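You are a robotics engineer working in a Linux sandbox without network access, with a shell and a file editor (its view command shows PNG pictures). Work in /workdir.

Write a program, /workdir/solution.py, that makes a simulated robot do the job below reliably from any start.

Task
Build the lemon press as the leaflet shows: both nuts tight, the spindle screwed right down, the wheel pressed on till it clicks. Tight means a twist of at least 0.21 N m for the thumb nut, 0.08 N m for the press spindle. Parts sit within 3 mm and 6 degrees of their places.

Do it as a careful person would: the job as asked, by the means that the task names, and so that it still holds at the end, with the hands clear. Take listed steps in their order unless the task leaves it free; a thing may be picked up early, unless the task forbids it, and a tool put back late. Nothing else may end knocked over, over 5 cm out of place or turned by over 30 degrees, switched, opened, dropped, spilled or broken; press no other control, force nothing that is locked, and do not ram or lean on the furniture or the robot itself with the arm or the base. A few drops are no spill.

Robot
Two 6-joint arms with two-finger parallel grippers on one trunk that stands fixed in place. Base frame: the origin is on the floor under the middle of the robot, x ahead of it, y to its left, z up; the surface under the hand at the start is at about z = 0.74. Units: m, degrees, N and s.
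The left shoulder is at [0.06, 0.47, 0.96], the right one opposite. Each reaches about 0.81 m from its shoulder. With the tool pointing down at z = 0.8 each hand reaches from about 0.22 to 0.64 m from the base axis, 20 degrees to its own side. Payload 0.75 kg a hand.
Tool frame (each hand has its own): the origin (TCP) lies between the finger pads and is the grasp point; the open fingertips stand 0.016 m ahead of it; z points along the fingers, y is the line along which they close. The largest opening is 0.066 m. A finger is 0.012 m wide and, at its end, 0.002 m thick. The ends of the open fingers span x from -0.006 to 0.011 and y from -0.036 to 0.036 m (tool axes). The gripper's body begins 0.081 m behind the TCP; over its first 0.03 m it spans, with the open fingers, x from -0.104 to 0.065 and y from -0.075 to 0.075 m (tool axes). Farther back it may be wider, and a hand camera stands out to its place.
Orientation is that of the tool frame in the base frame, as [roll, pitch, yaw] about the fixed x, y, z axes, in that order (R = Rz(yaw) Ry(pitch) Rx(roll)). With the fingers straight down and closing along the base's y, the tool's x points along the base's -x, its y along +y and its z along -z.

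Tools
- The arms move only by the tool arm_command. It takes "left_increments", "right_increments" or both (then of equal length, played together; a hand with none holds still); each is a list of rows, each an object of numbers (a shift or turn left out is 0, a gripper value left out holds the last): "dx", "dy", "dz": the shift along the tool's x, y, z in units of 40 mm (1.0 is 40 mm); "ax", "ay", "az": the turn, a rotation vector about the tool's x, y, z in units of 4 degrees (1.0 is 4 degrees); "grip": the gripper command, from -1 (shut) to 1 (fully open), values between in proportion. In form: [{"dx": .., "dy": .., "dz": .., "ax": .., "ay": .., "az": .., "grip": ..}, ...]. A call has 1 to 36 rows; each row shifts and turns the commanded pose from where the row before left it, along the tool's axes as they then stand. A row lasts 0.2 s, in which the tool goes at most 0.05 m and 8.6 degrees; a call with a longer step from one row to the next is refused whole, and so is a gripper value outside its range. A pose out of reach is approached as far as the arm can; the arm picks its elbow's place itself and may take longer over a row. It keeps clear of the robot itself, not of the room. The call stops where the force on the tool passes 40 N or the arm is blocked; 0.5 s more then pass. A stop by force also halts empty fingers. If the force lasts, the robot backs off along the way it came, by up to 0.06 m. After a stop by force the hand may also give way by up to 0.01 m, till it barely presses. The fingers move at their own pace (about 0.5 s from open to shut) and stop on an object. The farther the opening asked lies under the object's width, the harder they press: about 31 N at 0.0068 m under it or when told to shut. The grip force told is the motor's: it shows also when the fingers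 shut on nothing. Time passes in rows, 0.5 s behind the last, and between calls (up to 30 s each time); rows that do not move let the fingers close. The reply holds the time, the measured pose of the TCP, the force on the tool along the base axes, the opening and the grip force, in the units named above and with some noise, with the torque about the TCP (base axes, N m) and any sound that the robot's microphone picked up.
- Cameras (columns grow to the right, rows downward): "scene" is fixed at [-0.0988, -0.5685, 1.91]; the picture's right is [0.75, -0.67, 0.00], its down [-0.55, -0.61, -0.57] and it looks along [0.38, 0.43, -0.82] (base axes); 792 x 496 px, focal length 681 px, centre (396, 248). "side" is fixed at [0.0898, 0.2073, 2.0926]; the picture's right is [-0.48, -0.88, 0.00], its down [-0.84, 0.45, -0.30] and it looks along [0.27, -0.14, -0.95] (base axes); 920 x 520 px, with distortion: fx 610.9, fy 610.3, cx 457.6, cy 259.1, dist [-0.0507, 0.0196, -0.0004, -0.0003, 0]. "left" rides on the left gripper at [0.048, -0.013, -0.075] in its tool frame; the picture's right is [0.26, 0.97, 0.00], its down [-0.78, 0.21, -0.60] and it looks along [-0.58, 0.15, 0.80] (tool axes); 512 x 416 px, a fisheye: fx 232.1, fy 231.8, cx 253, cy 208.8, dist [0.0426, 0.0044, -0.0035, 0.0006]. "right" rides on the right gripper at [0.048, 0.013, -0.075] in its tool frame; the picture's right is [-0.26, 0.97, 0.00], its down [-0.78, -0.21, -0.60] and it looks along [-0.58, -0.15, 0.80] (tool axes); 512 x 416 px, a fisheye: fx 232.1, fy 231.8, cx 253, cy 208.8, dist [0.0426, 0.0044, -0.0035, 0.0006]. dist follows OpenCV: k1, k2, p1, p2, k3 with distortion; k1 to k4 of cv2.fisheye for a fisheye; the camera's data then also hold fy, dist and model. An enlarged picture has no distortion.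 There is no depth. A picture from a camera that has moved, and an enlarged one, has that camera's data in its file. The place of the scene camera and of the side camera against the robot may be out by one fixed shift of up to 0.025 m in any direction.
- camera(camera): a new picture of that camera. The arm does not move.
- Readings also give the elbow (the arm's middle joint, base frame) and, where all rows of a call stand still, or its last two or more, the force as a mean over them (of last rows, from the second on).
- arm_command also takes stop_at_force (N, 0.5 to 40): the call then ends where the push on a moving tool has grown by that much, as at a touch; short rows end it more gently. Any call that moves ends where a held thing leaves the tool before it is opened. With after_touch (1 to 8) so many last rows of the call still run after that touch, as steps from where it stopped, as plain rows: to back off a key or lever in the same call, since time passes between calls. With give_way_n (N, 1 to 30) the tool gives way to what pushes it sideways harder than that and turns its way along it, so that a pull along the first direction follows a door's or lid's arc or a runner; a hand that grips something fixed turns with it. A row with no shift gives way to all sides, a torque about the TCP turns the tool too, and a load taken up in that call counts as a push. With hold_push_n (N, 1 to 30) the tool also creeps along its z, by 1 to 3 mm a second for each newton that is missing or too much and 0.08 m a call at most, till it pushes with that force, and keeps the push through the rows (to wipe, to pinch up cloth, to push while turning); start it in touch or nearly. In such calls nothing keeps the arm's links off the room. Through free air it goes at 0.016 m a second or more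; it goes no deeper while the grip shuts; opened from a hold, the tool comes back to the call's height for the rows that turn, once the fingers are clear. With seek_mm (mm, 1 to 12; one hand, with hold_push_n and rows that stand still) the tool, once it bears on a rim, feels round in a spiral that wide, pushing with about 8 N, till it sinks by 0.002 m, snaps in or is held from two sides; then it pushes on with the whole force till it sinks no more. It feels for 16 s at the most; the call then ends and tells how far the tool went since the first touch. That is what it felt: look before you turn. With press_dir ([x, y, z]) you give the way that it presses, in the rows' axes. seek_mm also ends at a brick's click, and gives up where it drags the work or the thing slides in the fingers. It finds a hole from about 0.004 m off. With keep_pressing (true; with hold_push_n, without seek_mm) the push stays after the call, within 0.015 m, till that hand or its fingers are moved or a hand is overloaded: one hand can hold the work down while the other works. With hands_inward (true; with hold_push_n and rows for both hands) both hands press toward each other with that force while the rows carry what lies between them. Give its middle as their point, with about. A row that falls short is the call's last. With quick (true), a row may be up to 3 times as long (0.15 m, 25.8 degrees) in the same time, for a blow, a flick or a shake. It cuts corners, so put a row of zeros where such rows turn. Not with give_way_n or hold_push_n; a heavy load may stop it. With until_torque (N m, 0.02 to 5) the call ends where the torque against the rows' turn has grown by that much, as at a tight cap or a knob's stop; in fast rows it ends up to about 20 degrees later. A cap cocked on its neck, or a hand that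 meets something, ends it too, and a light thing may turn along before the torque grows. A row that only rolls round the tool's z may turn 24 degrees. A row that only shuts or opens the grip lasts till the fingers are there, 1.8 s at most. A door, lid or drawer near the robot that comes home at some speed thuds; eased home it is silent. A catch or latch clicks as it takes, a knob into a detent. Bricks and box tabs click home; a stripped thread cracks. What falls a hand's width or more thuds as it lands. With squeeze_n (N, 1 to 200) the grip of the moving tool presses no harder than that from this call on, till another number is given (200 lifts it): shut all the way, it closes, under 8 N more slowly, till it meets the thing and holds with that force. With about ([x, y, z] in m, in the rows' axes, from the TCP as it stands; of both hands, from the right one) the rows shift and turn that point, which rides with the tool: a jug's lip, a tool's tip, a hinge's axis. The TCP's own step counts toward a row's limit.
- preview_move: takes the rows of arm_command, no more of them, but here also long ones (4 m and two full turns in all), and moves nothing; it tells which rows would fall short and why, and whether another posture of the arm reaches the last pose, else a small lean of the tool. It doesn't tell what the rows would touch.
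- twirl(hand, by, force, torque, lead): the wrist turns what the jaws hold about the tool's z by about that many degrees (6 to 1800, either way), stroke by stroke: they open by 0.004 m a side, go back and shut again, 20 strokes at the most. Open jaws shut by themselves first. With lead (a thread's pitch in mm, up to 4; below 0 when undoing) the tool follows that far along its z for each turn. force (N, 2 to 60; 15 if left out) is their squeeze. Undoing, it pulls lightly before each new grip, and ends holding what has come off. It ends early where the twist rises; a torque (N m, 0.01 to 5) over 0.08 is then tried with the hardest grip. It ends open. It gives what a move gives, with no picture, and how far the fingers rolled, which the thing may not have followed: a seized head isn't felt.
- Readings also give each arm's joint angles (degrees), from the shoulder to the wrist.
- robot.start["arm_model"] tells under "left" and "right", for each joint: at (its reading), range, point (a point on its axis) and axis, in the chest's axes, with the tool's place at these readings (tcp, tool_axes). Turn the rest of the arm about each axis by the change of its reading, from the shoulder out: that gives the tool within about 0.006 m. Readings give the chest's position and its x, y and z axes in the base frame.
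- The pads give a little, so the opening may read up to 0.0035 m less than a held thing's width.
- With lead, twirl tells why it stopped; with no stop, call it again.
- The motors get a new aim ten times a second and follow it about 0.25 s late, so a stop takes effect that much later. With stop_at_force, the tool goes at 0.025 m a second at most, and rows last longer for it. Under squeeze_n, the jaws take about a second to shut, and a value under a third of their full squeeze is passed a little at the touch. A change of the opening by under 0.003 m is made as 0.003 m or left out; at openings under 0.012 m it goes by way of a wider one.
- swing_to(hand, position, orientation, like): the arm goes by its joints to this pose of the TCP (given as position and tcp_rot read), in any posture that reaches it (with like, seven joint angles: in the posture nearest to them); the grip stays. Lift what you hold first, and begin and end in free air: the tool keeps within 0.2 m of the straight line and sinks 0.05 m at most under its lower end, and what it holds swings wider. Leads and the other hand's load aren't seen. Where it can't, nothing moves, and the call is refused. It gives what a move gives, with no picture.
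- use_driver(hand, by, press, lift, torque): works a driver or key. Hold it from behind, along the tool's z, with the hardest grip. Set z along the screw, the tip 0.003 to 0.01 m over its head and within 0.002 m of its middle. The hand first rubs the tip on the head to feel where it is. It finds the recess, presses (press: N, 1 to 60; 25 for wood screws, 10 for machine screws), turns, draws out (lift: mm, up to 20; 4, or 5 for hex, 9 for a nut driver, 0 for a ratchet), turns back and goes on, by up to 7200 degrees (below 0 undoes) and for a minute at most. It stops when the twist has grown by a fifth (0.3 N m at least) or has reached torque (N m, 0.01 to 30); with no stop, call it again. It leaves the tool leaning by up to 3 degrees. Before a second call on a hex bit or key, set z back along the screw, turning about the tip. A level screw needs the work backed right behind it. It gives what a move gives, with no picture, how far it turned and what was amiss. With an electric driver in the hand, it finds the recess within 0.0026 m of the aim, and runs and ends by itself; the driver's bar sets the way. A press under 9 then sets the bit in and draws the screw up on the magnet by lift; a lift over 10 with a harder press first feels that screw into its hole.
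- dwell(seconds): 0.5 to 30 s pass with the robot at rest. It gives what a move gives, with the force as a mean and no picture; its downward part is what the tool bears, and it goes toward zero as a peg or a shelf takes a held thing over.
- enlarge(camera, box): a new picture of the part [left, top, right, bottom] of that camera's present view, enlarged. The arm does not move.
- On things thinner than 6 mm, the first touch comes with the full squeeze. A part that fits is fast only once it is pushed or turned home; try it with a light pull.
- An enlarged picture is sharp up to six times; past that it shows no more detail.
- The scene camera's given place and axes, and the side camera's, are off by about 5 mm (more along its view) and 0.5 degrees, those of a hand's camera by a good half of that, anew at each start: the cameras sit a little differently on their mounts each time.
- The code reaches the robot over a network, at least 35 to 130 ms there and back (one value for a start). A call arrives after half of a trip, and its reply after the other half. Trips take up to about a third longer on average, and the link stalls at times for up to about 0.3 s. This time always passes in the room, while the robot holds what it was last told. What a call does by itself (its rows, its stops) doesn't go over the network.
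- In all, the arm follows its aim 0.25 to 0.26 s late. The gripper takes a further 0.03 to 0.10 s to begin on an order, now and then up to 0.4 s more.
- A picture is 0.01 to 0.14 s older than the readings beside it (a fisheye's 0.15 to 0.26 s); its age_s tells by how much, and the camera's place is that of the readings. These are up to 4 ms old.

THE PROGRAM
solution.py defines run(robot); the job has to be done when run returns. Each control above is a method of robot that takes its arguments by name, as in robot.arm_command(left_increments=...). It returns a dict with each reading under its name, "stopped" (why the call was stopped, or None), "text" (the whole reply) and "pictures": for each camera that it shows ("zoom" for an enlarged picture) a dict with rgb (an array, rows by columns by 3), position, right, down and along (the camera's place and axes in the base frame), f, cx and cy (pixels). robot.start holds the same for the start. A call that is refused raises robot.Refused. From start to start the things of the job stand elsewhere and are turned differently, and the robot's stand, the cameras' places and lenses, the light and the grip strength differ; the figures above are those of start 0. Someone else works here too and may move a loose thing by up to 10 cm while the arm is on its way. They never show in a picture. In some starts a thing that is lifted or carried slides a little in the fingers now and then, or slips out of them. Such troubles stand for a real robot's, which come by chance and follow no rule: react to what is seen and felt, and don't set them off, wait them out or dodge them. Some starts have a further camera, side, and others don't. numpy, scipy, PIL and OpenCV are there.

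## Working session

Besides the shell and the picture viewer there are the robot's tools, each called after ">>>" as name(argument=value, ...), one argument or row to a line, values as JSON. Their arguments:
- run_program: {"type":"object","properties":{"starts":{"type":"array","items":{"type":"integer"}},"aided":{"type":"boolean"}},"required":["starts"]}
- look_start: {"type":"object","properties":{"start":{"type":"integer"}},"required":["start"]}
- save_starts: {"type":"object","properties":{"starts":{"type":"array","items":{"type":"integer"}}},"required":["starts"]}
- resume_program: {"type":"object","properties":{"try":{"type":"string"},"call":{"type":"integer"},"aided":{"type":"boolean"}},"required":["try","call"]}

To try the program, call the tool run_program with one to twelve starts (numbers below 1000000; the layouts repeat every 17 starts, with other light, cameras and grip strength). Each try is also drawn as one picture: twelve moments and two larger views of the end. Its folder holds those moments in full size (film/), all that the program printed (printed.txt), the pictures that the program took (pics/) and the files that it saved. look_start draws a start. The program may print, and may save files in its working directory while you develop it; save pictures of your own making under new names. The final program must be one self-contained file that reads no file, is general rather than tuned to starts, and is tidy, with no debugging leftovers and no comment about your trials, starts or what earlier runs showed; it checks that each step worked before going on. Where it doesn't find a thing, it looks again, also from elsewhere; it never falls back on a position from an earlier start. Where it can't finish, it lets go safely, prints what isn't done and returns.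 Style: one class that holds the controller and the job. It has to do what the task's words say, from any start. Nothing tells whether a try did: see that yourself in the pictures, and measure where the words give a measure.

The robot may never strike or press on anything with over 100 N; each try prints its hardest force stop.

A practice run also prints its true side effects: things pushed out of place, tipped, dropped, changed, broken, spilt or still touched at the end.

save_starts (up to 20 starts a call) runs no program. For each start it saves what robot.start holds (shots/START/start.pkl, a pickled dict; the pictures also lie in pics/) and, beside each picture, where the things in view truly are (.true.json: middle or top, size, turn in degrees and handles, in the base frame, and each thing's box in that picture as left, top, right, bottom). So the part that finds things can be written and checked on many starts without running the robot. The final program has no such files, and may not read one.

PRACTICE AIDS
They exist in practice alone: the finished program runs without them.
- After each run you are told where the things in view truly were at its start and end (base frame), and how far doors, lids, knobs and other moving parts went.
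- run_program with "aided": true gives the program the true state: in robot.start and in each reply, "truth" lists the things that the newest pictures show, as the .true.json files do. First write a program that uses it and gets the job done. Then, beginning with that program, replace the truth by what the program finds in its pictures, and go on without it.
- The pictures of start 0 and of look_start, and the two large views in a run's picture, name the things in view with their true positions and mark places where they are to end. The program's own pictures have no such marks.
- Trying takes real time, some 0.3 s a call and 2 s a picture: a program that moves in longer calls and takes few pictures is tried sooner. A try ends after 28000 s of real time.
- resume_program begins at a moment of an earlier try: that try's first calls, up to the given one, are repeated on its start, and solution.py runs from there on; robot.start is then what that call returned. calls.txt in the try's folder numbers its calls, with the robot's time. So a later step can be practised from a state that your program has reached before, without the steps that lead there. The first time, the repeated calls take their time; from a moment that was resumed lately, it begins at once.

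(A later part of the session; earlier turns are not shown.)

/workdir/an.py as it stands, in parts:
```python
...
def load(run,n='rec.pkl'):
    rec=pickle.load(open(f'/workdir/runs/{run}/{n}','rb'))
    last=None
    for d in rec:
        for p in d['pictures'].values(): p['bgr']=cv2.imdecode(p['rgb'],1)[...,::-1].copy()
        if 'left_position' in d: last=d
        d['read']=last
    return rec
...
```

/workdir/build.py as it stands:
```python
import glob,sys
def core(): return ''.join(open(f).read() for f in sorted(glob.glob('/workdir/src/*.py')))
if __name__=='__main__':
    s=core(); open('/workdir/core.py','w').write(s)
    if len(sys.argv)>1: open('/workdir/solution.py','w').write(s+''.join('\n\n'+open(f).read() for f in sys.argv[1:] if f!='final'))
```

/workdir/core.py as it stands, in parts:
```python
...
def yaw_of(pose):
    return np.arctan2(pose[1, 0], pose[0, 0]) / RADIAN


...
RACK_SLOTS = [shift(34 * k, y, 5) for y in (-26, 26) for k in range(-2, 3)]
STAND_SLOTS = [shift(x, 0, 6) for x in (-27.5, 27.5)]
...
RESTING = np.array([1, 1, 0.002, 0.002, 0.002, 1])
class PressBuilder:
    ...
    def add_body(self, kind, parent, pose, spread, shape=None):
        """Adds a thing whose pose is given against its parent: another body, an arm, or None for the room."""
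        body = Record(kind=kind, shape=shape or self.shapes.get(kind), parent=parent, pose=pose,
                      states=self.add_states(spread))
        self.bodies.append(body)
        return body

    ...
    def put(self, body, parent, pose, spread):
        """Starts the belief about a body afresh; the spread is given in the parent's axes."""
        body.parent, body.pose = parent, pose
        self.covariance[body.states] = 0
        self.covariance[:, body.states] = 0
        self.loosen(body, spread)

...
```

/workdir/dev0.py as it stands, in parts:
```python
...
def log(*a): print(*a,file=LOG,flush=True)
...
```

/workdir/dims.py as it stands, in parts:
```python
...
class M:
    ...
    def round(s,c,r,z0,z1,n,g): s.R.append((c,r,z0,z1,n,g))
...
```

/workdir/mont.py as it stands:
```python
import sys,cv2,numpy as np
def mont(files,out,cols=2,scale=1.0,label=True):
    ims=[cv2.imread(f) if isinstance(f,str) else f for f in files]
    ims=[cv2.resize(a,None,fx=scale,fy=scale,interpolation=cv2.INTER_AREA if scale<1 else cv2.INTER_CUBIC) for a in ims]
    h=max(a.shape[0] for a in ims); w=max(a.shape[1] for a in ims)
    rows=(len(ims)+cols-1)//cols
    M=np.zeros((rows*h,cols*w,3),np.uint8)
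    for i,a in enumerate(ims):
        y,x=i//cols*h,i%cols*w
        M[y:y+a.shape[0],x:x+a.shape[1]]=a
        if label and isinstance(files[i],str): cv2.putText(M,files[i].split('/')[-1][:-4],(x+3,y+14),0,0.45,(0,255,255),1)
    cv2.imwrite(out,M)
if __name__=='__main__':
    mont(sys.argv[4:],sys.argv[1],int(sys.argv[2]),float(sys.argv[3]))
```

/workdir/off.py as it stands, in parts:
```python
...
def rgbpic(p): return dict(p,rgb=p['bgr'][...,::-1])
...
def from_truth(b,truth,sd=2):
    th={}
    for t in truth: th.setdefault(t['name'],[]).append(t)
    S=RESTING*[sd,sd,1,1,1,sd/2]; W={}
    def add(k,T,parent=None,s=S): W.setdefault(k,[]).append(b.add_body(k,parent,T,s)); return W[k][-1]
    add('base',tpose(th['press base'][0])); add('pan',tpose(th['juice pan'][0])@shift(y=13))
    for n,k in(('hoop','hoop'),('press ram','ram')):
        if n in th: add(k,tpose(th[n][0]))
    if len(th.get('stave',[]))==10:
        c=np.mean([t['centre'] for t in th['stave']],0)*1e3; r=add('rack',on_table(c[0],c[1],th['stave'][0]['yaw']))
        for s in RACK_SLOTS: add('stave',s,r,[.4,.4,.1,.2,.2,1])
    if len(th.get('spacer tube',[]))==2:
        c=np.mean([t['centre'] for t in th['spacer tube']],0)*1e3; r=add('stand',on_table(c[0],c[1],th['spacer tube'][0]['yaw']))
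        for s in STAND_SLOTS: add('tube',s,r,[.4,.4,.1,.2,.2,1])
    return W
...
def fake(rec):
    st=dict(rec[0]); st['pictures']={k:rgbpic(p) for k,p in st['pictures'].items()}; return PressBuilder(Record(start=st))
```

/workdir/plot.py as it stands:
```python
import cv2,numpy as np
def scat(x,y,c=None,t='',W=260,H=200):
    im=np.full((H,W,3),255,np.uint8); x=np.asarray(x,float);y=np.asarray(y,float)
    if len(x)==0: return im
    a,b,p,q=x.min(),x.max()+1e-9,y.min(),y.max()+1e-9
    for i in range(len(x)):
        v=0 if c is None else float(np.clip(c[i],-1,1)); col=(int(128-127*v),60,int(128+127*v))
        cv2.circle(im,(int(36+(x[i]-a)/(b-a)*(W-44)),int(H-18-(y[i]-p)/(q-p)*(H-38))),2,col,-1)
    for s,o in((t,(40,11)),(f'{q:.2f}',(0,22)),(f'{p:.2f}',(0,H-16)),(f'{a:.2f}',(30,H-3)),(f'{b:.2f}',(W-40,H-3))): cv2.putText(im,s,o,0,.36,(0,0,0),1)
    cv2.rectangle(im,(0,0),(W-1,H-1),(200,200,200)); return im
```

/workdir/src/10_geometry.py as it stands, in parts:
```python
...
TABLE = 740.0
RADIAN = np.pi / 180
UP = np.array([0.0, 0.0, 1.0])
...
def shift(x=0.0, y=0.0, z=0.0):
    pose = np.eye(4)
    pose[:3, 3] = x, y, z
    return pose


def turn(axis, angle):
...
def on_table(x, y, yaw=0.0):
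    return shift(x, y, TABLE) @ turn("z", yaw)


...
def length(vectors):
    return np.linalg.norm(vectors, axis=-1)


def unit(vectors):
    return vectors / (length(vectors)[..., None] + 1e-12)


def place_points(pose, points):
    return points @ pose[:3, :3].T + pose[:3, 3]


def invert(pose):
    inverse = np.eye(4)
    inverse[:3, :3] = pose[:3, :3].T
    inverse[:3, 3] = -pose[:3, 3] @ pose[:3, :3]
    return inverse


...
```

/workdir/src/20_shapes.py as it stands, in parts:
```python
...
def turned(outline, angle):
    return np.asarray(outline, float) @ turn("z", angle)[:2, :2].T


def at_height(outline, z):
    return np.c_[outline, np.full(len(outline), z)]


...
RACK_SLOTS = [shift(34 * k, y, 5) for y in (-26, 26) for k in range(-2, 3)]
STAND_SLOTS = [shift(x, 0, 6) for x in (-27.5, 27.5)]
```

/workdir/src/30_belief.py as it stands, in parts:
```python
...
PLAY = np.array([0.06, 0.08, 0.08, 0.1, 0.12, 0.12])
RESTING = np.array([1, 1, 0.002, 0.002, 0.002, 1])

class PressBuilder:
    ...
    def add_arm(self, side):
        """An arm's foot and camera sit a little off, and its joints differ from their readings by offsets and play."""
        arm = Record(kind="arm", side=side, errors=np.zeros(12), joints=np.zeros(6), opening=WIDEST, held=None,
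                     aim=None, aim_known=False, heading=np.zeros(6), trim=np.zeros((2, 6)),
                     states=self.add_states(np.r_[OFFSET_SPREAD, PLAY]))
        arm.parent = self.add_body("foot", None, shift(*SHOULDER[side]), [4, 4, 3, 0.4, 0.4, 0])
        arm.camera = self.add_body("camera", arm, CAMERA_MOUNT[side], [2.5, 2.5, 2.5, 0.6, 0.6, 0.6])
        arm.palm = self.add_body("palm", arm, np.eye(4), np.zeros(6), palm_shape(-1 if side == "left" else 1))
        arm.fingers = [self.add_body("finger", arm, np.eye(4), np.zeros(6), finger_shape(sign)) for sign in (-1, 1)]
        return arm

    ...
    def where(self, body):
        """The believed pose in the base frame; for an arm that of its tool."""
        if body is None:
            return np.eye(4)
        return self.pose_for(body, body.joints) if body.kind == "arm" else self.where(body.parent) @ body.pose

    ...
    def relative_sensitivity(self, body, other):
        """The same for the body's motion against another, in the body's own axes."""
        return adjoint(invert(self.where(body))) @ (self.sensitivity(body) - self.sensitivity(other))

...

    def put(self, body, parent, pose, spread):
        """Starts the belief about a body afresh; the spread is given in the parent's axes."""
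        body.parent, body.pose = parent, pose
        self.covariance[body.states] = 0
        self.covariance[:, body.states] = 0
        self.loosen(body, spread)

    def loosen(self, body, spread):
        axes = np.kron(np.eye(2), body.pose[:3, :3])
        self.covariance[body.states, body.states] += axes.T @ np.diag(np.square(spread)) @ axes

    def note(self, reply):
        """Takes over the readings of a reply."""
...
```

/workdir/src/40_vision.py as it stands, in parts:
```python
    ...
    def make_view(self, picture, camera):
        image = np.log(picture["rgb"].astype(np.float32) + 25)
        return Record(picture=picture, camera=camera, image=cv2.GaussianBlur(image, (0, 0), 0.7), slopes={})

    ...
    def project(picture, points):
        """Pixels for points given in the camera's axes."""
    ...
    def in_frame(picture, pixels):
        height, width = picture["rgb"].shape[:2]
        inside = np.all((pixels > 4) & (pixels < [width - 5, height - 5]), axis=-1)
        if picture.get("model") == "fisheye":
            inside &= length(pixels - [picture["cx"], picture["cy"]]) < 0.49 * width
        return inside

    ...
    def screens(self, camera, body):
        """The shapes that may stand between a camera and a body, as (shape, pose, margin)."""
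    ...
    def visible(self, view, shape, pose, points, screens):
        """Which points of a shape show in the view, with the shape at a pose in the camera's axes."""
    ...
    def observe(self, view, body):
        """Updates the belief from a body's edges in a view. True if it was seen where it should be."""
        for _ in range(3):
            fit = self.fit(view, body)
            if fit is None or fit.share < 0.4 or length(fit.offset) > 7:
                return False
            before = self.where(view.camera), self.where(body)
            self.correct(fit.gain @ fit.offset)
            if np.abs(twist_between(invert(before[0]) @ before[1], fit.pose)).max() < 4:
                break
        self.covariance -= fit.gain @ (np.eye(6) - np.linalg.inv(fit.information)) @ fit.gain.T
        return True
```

View /workdir/v/a.png

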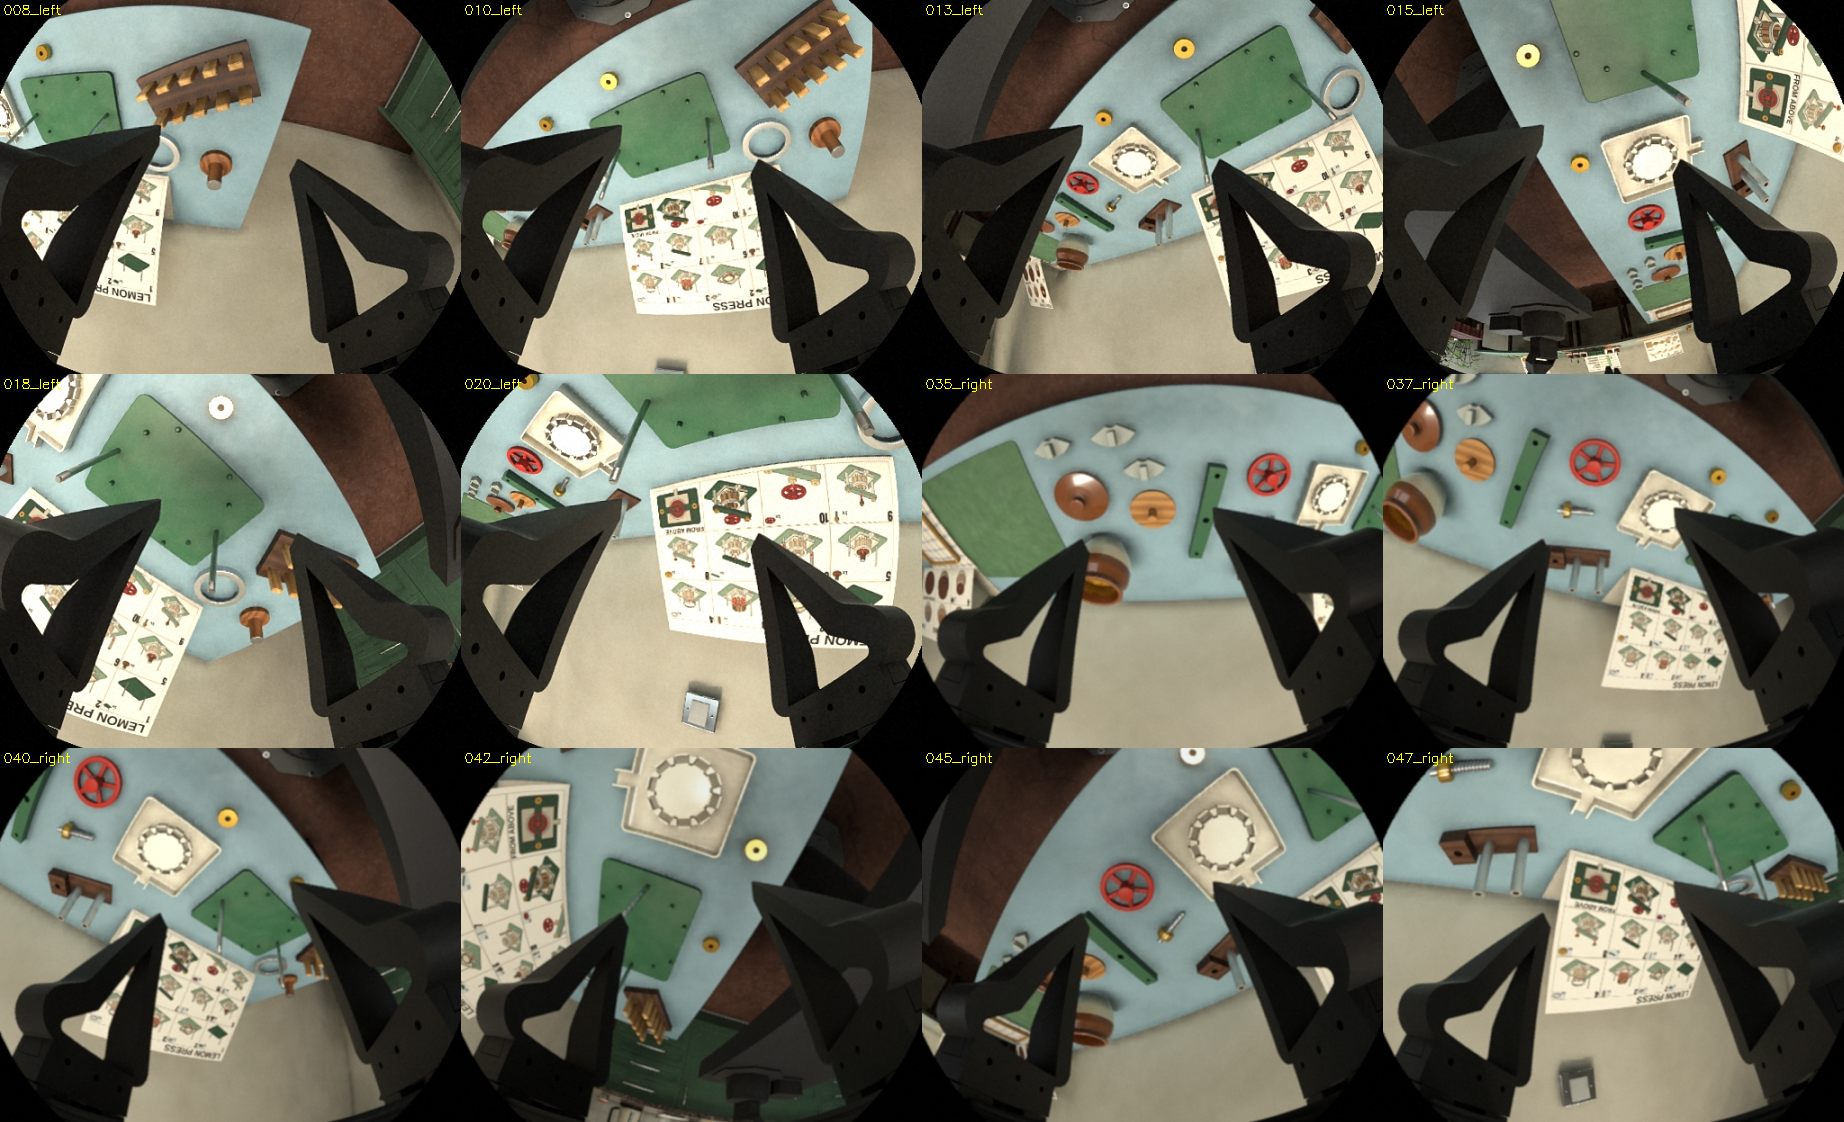

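```bash
cd /workdir && cat > src/45_find.py <<'EOF'
    # ------------------------------------------------------------------------------------------------ finding

    def colours(self, view):
        """For each colour, how likely each pixel has it. Dark pixels, those of the robot, tell nothing."""
        if not view.colours:
            image = np.log(cv2.GaussianBlur(view.picture["rgb"].astype(np.float32), (0, 0), 0.7) + 8)
            features = np.dstack([image[..., 0] - image[..., 1], image[..., 2] - image[..., 1], image[..., 1]])
            arm = view.camera.parent
            lit = features[image[..., 1] > 4]
            if arm.table_colour is None:
                blueness = lit[:, 1] - np.abs(lit[:, 0] + 0.15)
                arm.table_colour = np.median(lit[blueness > np.percentile(blueness, 85)], axis=0)
            alike = lit[length((lit - arm.table_colour) / [0.06, 0.06, 0.8]) < 1]
            if len(alike) > 8000:
                arm.table_colour = np.median(alike, axis=0)
            features -= arm.table_colour
            match = {name: np.exp(-0.5 * np.sum(np.square((features - np.float32(mean)) / np.float32(spread)), axis=2))
                     for name, (mean, spread) in COLOURS.items()}
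            view.colours = {name: value / (value + 0.06 + (name != "table") * match["table"]) for name, value in match.items()}
            view.colours["dark"] = np.clip((arm.table_colour[2] - 1.0 - image.max(axis=2)) / 0.25, 0, 1)
        return view.colours

    def members(self, body):
        """The body and all that it carries."""
        return [body] + [member for other in self.bodies if other.parent is body for member in self.members(other)]

    def skin_of(self, body, pose):
        """Points, normals and colours of the skin of a body and all that it carries, with the body at a pose."""
        move = pose @ invert(self.where(body))
        parts = [(member.shape, move @ self.where(member)) for member in self.members(body)]
        return (np.vstack([place_points(at, shape.skin) for shape, at in parts]),
                np.vstack([shape.normals @ at[:3, :3].T for shape, at in parts]),
                np.concatenate([shape.colours for shape, _ in parts]))

    def template(self, body, resting):
        """Some points of a resting body and of the table around it, as (point, colour, weight)."""
        points, normals, colours = self.skin_of(body, resting)
        picks = np.flatnonzero(normals[:, 2] > -0.3)
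        picks = picks[spread_out(points[picks] * [1, 1, 0.5], 70)]
        plan = np.zeros((160, 160), np.uint8)
        plan[tuple(np.round(points[:, :2].T / 2).astype(int) + 80)] = 1
        distance = cv2.distanceTransform(1 - cv2.morphologyEx(plan, cv2.MORPH_CLOSE, np.ones((3, 3))), cv2.DIST_L2, 5)
        halo = at_height(2.0 * (np.argwhere(np.abs(distance - 3.2) < 0.5) - 80), 0)
        halo = halo[spread_out(halo, 50)]
        return ([(points[k], colours[k], 0.6 / len(picks)) for k in picks]
                + [(point, "table", 0.4 / len(halo)) for point in halo])

    def layer(self, view, colour, grid):
        """How well a colour fits what the view shows at each point of a grid."""
        colours = self.colours(view)
        pixels = self.project(view.picture, place_points(invert(self.where(view.camera)), grid)).astype(np.float32)
        return cv2.remap(np.maximum(colours[colour], 0.45 * colours["dark"]), pixels, None, cv2.INTER_LINEAR, borderValue=0.45)

    def candidates(self, view, body, centre, reach):
        """The resting poses near a point of the table at which the body's colours fit best, as (score, pose)."""
        cell, found = 3.0, []
        size, pad = 2 * int(reach / cell) + 1, int((body.shape.radius + 25) / cell)
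        ticks = (np.arange(size + 2 * pad) - size // 2 - pad) * cell
        grid = np.stack(np.meshgrid(centre[0] + ticks, centre[1] + ticks, [TABLE], indexing="ij"), axis=-1)[:, :, 0]
        for resting, period in RESTINGS[body.kind]:
            points, colours, weights = zip(*self.template(body, resting))
            keys = [(colour, 5 * round(point[2] / 5)) for point, colour in zip(points, colours)]
            layers = {(colour, z): self.layer(view, colour, grid + z * UP) for colour, z in set(keys)}
            for yaw in np.linspace(0, period, 4 * int(period * RADIAN * body.shape.radius / 28) or 1, endpoint=False):
                score = np.zeros((size, size), np.float32)
                cells = np.round(turned(np.array(points)[:, :2], yaw) / cell).astype(int) + pad
                for (i, j), key, weight in zip(cells, keys, weights):
                    score += weight * layers[key][i:i + size, j:j + size]
                for i, j in np.argwhere((score > 0.55) & (score == cv2.dilate(score, np.ones((9, 9))))):
                    found.append((score[i, j], on_table(*grid[i + pad, j + pad, :2], yaw) @ resting))
        distinct = []
        for score, pose in sorted(found, key=lambda item: -item[0])[:200]:
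            if all(length(place_points(pose - other, body.shape.corners)).max() > 20 for _, other in distinct):
                distinct.append((score, pose))
        return distinct[:6]

    def resemblance(self, view, body):
        """How much of a body shows in a view, how far that has its colours, and how far its outline ends them."""
        to_camera, colours = invert(self.where(view.camera)), self.colours(view)
        outline = np.zeros(view.image.shape[:2], np.uint8)
        shown, matching = [], []
        for member in self.members(body):
            shape, pose = member.shape, to_camera @ self.where(member)
            for corners, _ in shape.solids:
                cv2.fillConvexPoly(outline, cv2.convexHull(np.int32(self.project(view.picture, place_points(pose, corners)) + 0.5)), 1)
            facing = np.sum(unit(invert(pose)[:3, 3] - shape.skin) * shape.normals, axis=1) > 0.25
            picks = np.flatnonzero(facing)[::max(1, facing.sum() // 150)]
            own = [screen for screen in self.screens(view.camera, member) if screen[2] < 0]
            pixels = self.project(view.picture, place_points(pose, shape.skin[picks]))
            column, row = np.int32(pixels + 0.5).clip(0, np.subtract(outline.shape[::-1], 1)).T
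            lit = self.in_frame(view.picture, pixels) & (colours["dark"][row, column] < 0.5)
            seen = lit & self.visible(view, shape, pose, shape.skin[picks], own)
            shown += list(lit)
            matching += [colours[name][r, c] for name, r, c in zip(shape.colours[picks][seen], row[seen], column[seen])]
        distance = cv2.distanceTransform(1 - outline, cv2.DIST_L2, 3)
        halo = (distance > 2) & (distance < 5) & (colours["dark"] < 0.5)
        if len(matching) < 10 or halo.sum() < 10:
            return 0.0, 0.0, 0.0
        return np.mean(shown), np.mean(matching), colours["table"][halo].mean()

EOF
python3 - <<'EOF'
import re
p='/workdir/src/10_geometry.py'; s=open(p).read()
s=s.replace('''def place_points(''','''def spread_out(points, count):
    """The indices of that many points which lie far from each other."""
    picks, distance = [0], length(points - points[0])
    while len(picks) < min(count, len(points)):
        picks.append(int(distance.argmax()))
        distance = np.minimum(distance, length(points - points[picks[-1]]))
    return picks


def place_points(''',1)
open(p,'w').write(s)
p='/workdir/src/20_shapes.py'; s=open(p).read()
s=s.replace('''STAND_SLOTS = [shift(x, 0, 6) for x in (-27.5, 27.5)]
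''','''STAND_SLOTS = [shift(x, 0, 6) for x in (-27.5, 27.5)]

# The ways in which each thing can rest on the table, each with the turn after which it looks the same.
UPRIGHT = np.eye(4)
RESTINGS = {"base": [(UPRIGHT, 180)], "pan": [(UPRIGHT, 360)], "rack": [(UPRIGHT, 180)], "stand": [(UPRIGHT, 360)],
            "hoop": [(UPRIGHT, 0)], "ram": [(UPRIGHT, 0)], "nut": [(UPRIGHT, 0)], "wheel": [(UPRIGHT, 0)],
            "beam": [(UPRIGHT, 180)], "spindle": [(shift(z=13.8) @ turn("y", 80.5), 360)],
            "stave": [(UPRIGHT, 180)], "tube": [(UPRIGHT, 0)]}

# Mean and spread of log(red / green), log(blue / green) and log(green), each less that of the table.
COLOURS = {"table": ((0, 0, -0.05), (0.04, 0.04, 0.3)), "green": ((-0.17, -0.29, -0.45), (0.13, 0.08, 0.35)),
           "brown": ((0.42, -0.2, -0.85), (0.12, 0.09, 0.35)), "wood": ((0.46, -0.42, -0.4), (0.14, 0.11, 0.45)),
           "cream": ((0.2, -0.14, 0.25), (0.07, 0.08, 0.25)), "steel": ((0.12, -0.07, -0.15), (0.09, 0.07, 0.4)),
           "brass": ((0.33, -0.8, -0.05), (0.14, 0.3, 0.45)), "red": ((1.1, -0.17, -0.85), (0.28, 0.18, 0.45))}
''')
open(p,'w').write(s)
p='/workdir/src/30_belief.py'; s=open(p).read()
s=s.replace("trim=np.zeros((2, 6)),\n","trim=np.zeros((2, 6)), table_colour=None,\n")
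open(p,'w').write(s)
p='/workdir/src/40_vision.py'; s=open(p).read()
s=s.replace("slopes={})","slopes={}, colours={})")
open(p,'w').write(s)
EOF
cat > t17.py <<'EOF'
from off import *
ims=[]
for st,k in((4,1),(4,7),(1,7),(7,1),(3,8),(6,6)):
    rec=an.load(f'010_start{st}'); b=fake(rec); V=[]
    for d in rec[1:]:
        if 'left_position' in d: b.note(d)
        if d['tag']!='survey' or not d['pictures']: continue
        h=d['args']['camera']; v=b.make_view(rgbpic(d['pictures'][h]),b.arms[h].camera); b.colours(v); V.append(v)
    v=V[k]; C=v.colours; pal=dict(table=(200,150,90),green=(0,200,0),brown=(40,60,120),wood=(0,128,255),cream=(255,255,255),steel=(255,0,255),brass=(0,255,255),red=(0,0,255),dark=(60,60,60))
    A=np.stack([C[n] for n in pal]); im=(np.array(list(pal.values()))[A.argmax(0)]*A.max(0)[...,None]).astype(np.uint8)
    ims+=[v.picture['rgb'][...,::-1].copy(),im]
mont(ims,'v/a.png',4,0.9)
EOF
python3 t17.py
```

```text
(no output)
```

View /workdir/v/a.png

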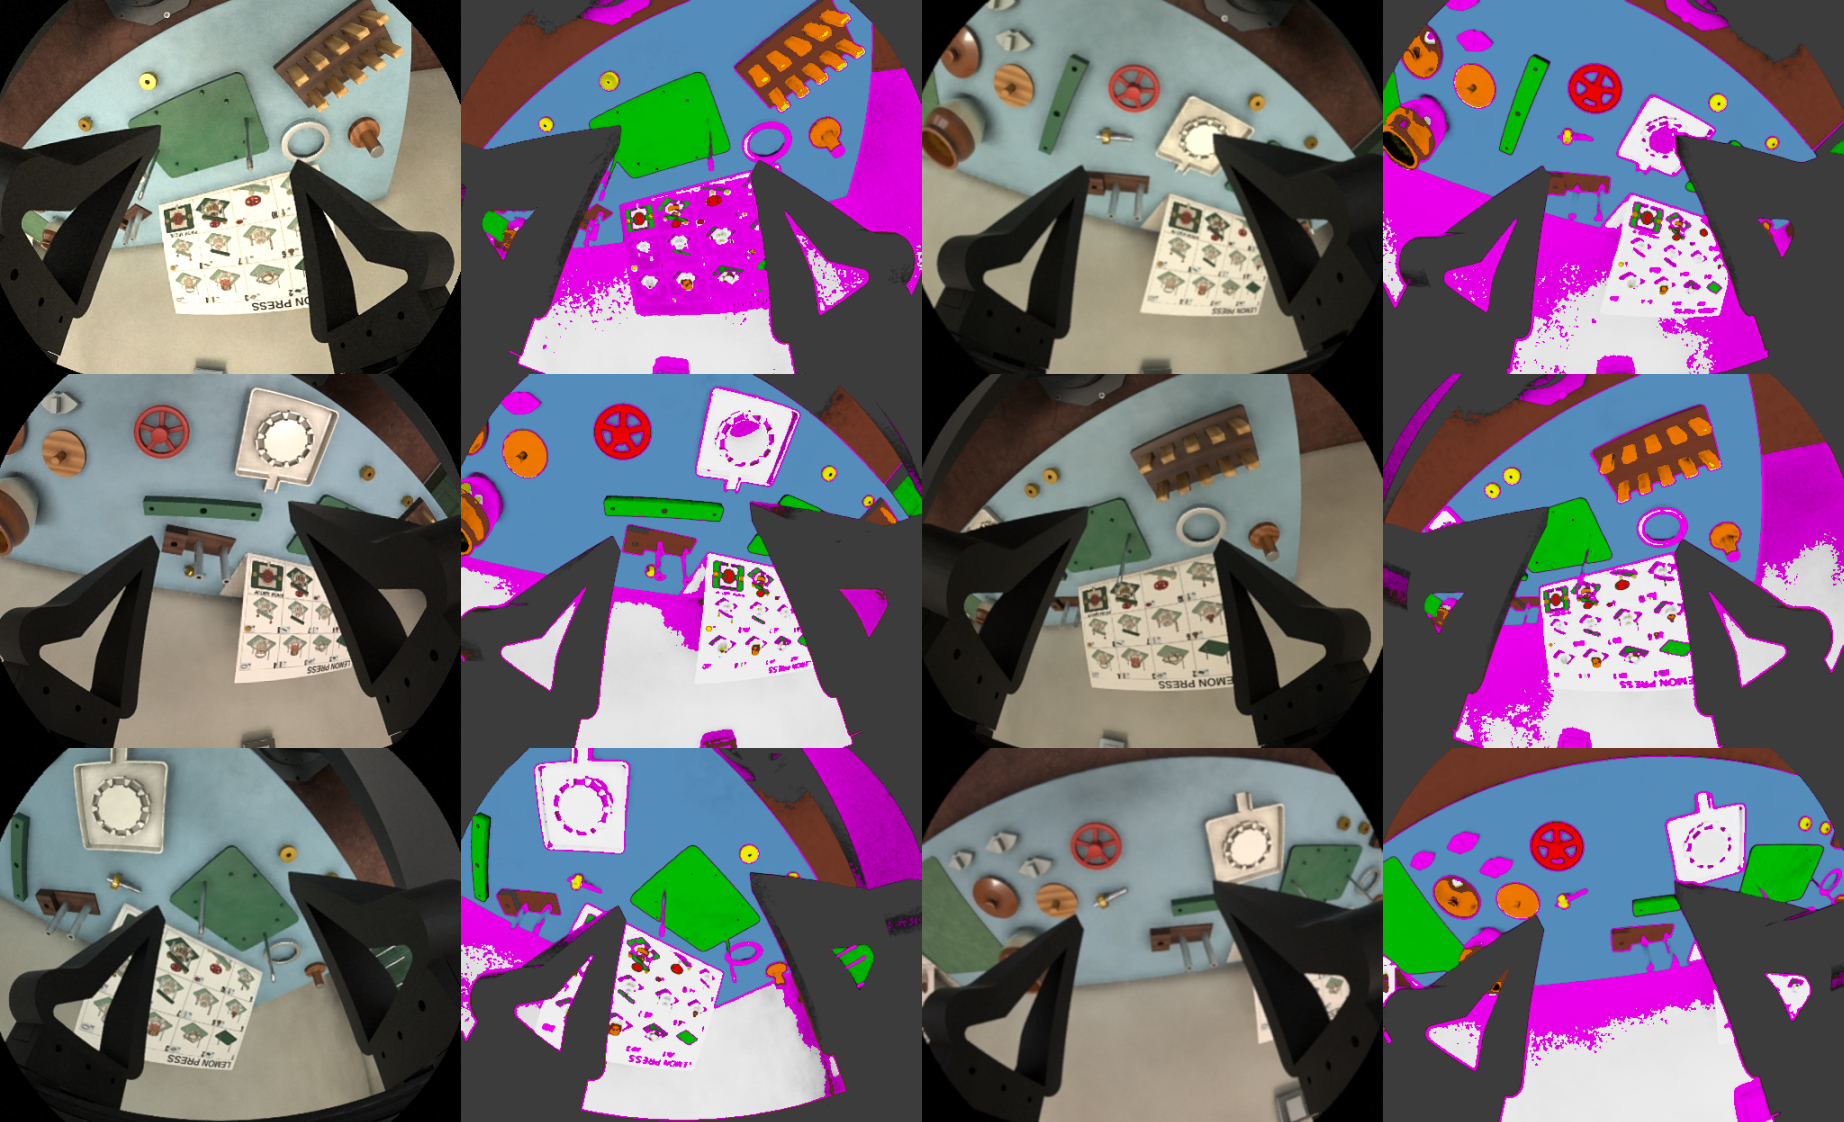

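```bash
cd /workdir && cat >> src/45_find.py <<'EOF'
    def remember(self):
        """A function that takes the belief back to what it is now."""
        covariance, errors = self.covariance.copy(), [arm.errors.copy() for arm in self.arms.values()]
        places = [(body.parent, body.pose) for body in self.bodies]

        def recall():
            self.covariance = covariance.copy()
            for arm, values in zip(self.arms.values(), errors):
                arm.errors = values.copy()
            for body, place in zip(self.bodies, places):
                body.parent, body.pose = place
        return recall

    def find(self, view, body, centre, reach):
        """Searches a view for a body that rests on the table. True if it was found; the belief then holds it."""
        recall, best, best_score = self.remember(), None, 0.0
        for first, pose in self.candidates(view, body, centre, reach):
            self.put(body, None, pose, RESTING * [9, 9, 1, 1, 1, 250 / body.shape.radius])
            taken = any(other is not body and other.kind == body.kind
                        and length(self.where(other)[:3, 3] - pose[:3, 3]) < 15 for other in self.bodies)
            if not taken and self.observe(view, body):
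                shown, matching, outline = self.resemblance(view, body)
                self.trace.append((body.kind, first, self.last_fit.share, shown, matching, outline, *self.where(body)[:2, 3], yaw_of(self.where(body))))
                score = self.last_fit.share + matching + outline
                if shown > 0.8 and matching > 0.6 and outline > 0.6 and score > best_score:
                    best, best_score = self.remember(), score
            recall()
        if best:
            best()
        return best is not None

EOF
sed -i 's/^        return True$/        self.last_fit = fit\n        return True/' src/40_vision.py
cat > t18.py <<'EOF'
from off import *
import sys
AWAY=shift(0,0,-5000)
for st in map(int,sys.argv[1:]):
    rec=an.load(f'010_start{st}'); b=fake(rec); b.trace=[]
    B=[b.add_body(k,None,AWAY,np.zeros(6)) for k in 'base pan rack stand hoop ram beam nut nut wheel spindle'.split()]
    for s in RACK_SLOTS: b.add_body('stave',B[2],s,[.4,.4,.1,.2,.2,1])
    for s in STAND_SLOTS: b.add_body('tube',B[3],s,[.4,.4,.1,.2,.2,1])
    found=set(); V=[]
    for d in rec[1:]:
        if d['tag']=='survey' and d['pictures']: V.append(d)
    for k in (2,1,0,8,7,6):
        d=V[k]; b.note(d['read']); h=d['args']['camera']; arm=b.arms[h]; v=b.make_view(rgbpic(d['pictures'][h]),arm.camera); t0=time.time()
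        for i,o in enumerate(B):
            if i in found and length(b.where(o)[:3,3]-b.where(arm.camera)[:3,3])<520: b.observe(v,o)
        c=b.where(arm)[:3,3]
        for i,o in enumerate(B):
            if i not in found:
                b.trace=[]
                if b.find(v,o,(470,c[1]),260): found.add(i)
                for t in b.trace: print(st,k,i in found,t[0],np.round(t[1:6],2),np.round(t[6:]))
        print('time',round(time.time()-t0,1))
    print('missing',[o.kind for i,o in enumerate(B) if i not in found])
EOF
python3 t18.py 4 1
```

```text
4 2 True base [0.78 0.86 1.   0.81 0.84] [472. 136.  90.]
4 2 True base [0.7  0.86 1.   0.81 0.84] [467. 120.  87.]
4 2 True base [0.69 0.86 1.   0.81 0.84] [468. 143.  94.]
4 2 True base [0.68 0.87 1.   0.81 0.84] [466. 120.  85.]
4 2 True base [0.67 0.86 1.   0.81 0.84] [462. 136.  91.]
4 2 True base [0.67 0.86 1.   0.81 0.84] [463. 110.  86.]
4 2 True pan [0.68 0.51 1.   0.64 0.88] [ 435. -118.  -93.]
4 2 True pan [0.68 0.47 1.   0.68 0.88] [ 433. -122.   -4.]
4 2 True pan [0.67 0.51 1.   0.71 0.88] [ 431. -120.   -8.]Traceback (most recent call last):
  File "/workdir/t18.py", line 20, in <module>
    if b.find(v,o,(470,c[1]),260): found.add(i)
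       ~~~~~~^^^^^^^^^^^^^^^^^^^^
  File "/workdir/core.py", line 874, in find
    for first, pose in self.candidates(view, body, centre, reach):
                       ~~~~~~~~~~~~~~~^^^^^^^^^^^^^^^^^^^^^^^^^^^
  File "/workdir/core.py", line 825, in candidates
    score += weight * layers[key][i:i + size, j:j + size]
ValueError: operands could not be broadcast together with shapes (173,173) (172,173) (173,173) 
```

```bash
cd /workdir && python3 - <<'EOF'
p='/workdir/src/30_belief.py'; s=open(p).read()
old=s[s.index('    def put(self'):s.index('    def loosen(')]
new='''    def put(self, body, parent, pose, spread, kept=np.zeros(6)):
        """Gives a body a new parent and pose. Kept and spread, both in the parent's axes, tell which of its
        former errors stay with it and how large the new ones are."""
        axes = np.kron(np.eye(2), pose[:3, :3])
        former = self.relative_sensitivity(body, parent)
        change = np.eye(len(self.covariance))
        change[body.states] = axes.T @ np.diag(kept) @ axes @ former
        self.covariance = change @ self.covariance @ change.T
        body.parent, body.pose = parent, pose
        self.loosen(body, spread)

'''
s=s.replace(old,new)
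s=s.replace("RESTING = np.array([1, 1, 0.002, 0.002, 0.002, 1])","FLAT = np.array([1, 1, 0, 0, 0, 1])")
open(p,'w').write(s)
p='/workdir/src/45_find.py'; s=open(p).read()
s=s.replace('''            self.put(body, None, pose, RESTING * [9, 9, 1, 1, 1, 250 / body.shape.radius])
''','''            self.put(body, view.camera, invert(self.where(view.camera)) @ pose, np.zeros(6))
            self.put(body, None, pose, FLAT * [6, 6, 0, 0, 0, 220 / body.shape.radius], kept=FLAT)
''')
s=s.replace("int((body.shape.radius + 25) / cell)","int((length(body.shape.corners).max() + 25) / cell)")
s=s.replace(".max() > 20 for _, other in distinct):",".max() > 10 + 0.3 * body.shape.radius\n                   for _, other in distinct):")
open(p,'w').write(s)
p='/workdir/off.py'; s=open(p).read()
s=s.replace("RESTING*","FLAT*"); open(p,'w').write(s)
EOF
python3 t18.py 4 1
```

```text
4 2 True base [0.78 0.86 1.   0.81 0.84] [478. 137.  89.]
4 2 True pan [0.68 0.49 1.   0.64 0.88] [ 463. -102.  -89.]
4 2 True pan [0.67 0.45 1.   0.65 0.75] [ 464. -104. -125.]
4 2 True pan [0.67 0.48 1.   0.68 0.89] [ 463. -103.    1.]
4 2 True stand [0.61 0.73 0.99 0.68 0.81] [ 655. -188.  -69.]
4 2 True stand [0.57 0.72 0.99 0.69 0.81] [ 651. -194.  -71.]
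4 2 True stand [0.56 0.58 0.6  0.61 0.5 ] [260. 100. -91.]
4 2 False hoop [0.68 0.77 0.66 0.7  0.79] [566. 318.   1.]
4 2 True nut [0.86 0.85 1.   0.91 0.92] [348. 110. -21.]
4 2 True nut [0.8  0.8  0.99 0.84 0.94] [351. -69. -30.]
4 2 True nut [0.8  0.83 0.99 0.85 0.94] [350. -70. -32.]
time 4.9
4 1 True rack [0.59 0.89 0.96 0.86 0.92] [413. 398. 116.]
4 1 True hoop [0.75 0.81 0.99 0.75 0.9 ] [569. 321.  -0.]
4 1 True ram [0.68 0.87 1.   0.79 0.94] [584. 446.   0.]
4 1 False beam [0.73 0.4  0.98 0.64 0.58] [409. 144.  90.]
time 2.1
4 0 False spindle [0.58 0.45 1.   0.25 0.8 ] [565. 370. 158.]
4 0 False spindle [0.57 0.54 0.8  0.19 0.52] [586. 315. -47.]
time 1.3
4 8 True wheel [0.62 0.78 0.97 0.85 0.63] [ 425. -263.   -1.]
4 8 False spindle [0.69 0.46 1.   0.5  0.81] [ 353.  -64. -145.]
4 8 False spindle [0.69 0.44 1.   0.46 0.82] [ 522. -273.  -76.]
time 1.3
4 7 True beam [0.78 0.67 0.99 0.85 0.91] [ 515. -376.  171.]
4 7 True beam [0.6  0.68 0.99 0.85 0.91] [ 515. -376.   -9.]
4 7 True spindle [0.68 0.62 1.   0.67 0.91] [ 525. -271.  -84.]
4 7 True spindle [0.65 0.45 1.   0.34 0.86] [354. -82. 131.]
4 7 True spindle [0.64 0.42 1.   0.48 0.93] [346. -78.  82.]
time 1.1
time 0.1
missing []
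1 2 True base [0.69 0.83 0.99 0.81 0.8 ] [463. 101.  89.]
1 2 True pan [0.69 0.51 0.9  0.7  0.78] [ 312. -136.  -81.]
1 2 True pan [0.67 0.54 0.91 0.74 0.92] [ 312. -136.   99.]
1 2 True pan [0.66 0.44 0.89 0.74 0.86] [ 311. -137.    7.]
1 2 True stand [0.57 0.67 0.98 0.69 0.89] [ 569. -192.  -93.]
1 2 True stand [0.55 0.68 0.98 0.69 0.89] [ 601. -167.  -89.]
1 2 True nut [0.79 0.77 1.   0.79 0.9 ] [319.  60.  57.]
1 2 False nut [0.58 0.88 0.   0.   0.  ] [310. 234.   1.]
time 4.2
1 1 False rack [0.67 0.9  0.71 0.82 0.92] [321. 362.  87.]
1 1 True hoop [0.79 0.88 1.   0.81 0.91] [485. 372.  -0.]
1 1 True hoop [0.56 0.42 0.56 0.65 0.57] [627. 305.   0.]
1 1 True ram [0.65 0.85 1.   0.74 0.94] [631. 464.   0.]
1 1 False nut [0.57 0.77 1.   0.4  0.68] [303. 233.  -2.]
time 1.7
1 0 True rack [0.6  0.92 0.94 0.82 0.79] [323. 365.  87.]
1 0 True rack [0.59 0.48 1.   0.55 0.25] [344. 593.   0.]
1 0 False nut [0.72 0.74 0.75 0.86 0.86] [303. 233.  -4.]
1 0 False spindle [0.59 0.45 1.   0.24 0.75] [ 492.  423. -179.]
time 1.5
1 8 True beam [0.63 0.99 0.93 0.79 0.94] [ 511. -206.  103.]
1 8 False spindle [0.69 0.72 1.   0.55 0.81] [ 688. -176. -106.]
1 8 False spindle [0.65 0.44 1.   0.51 0.94] [315.  51.  81.]
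1 8 False spindle [0.65 0.45 1.   0.52 0.94] [ 318.   63. -113.]
time 1.1
1 7 True nut [0.6  0.6  1.   0.66 0.77] [ 703. -181.   -0.]
1 7 True wheel [0.68 0.65 1.   0.89 0.63] [ 396. -309.    0.]
1 7 False spindle [0.64 0.6  1.   0.56 0.84] [ 694. -179. -111.]
1 7 False spindle [0.62 0.43 1.   0.38 0.8 ] [ 681. -176.  -45.]
1 7 False spindle [0.61 0.54 1.   0.47 0.8 ] [ 691. -179.  -87.]
1 7 False spindle [0.59 0.43 1.   0.6  0.35] [749. -66.  24.]
time 0.9
time 0.5
missing ['spindle']
```

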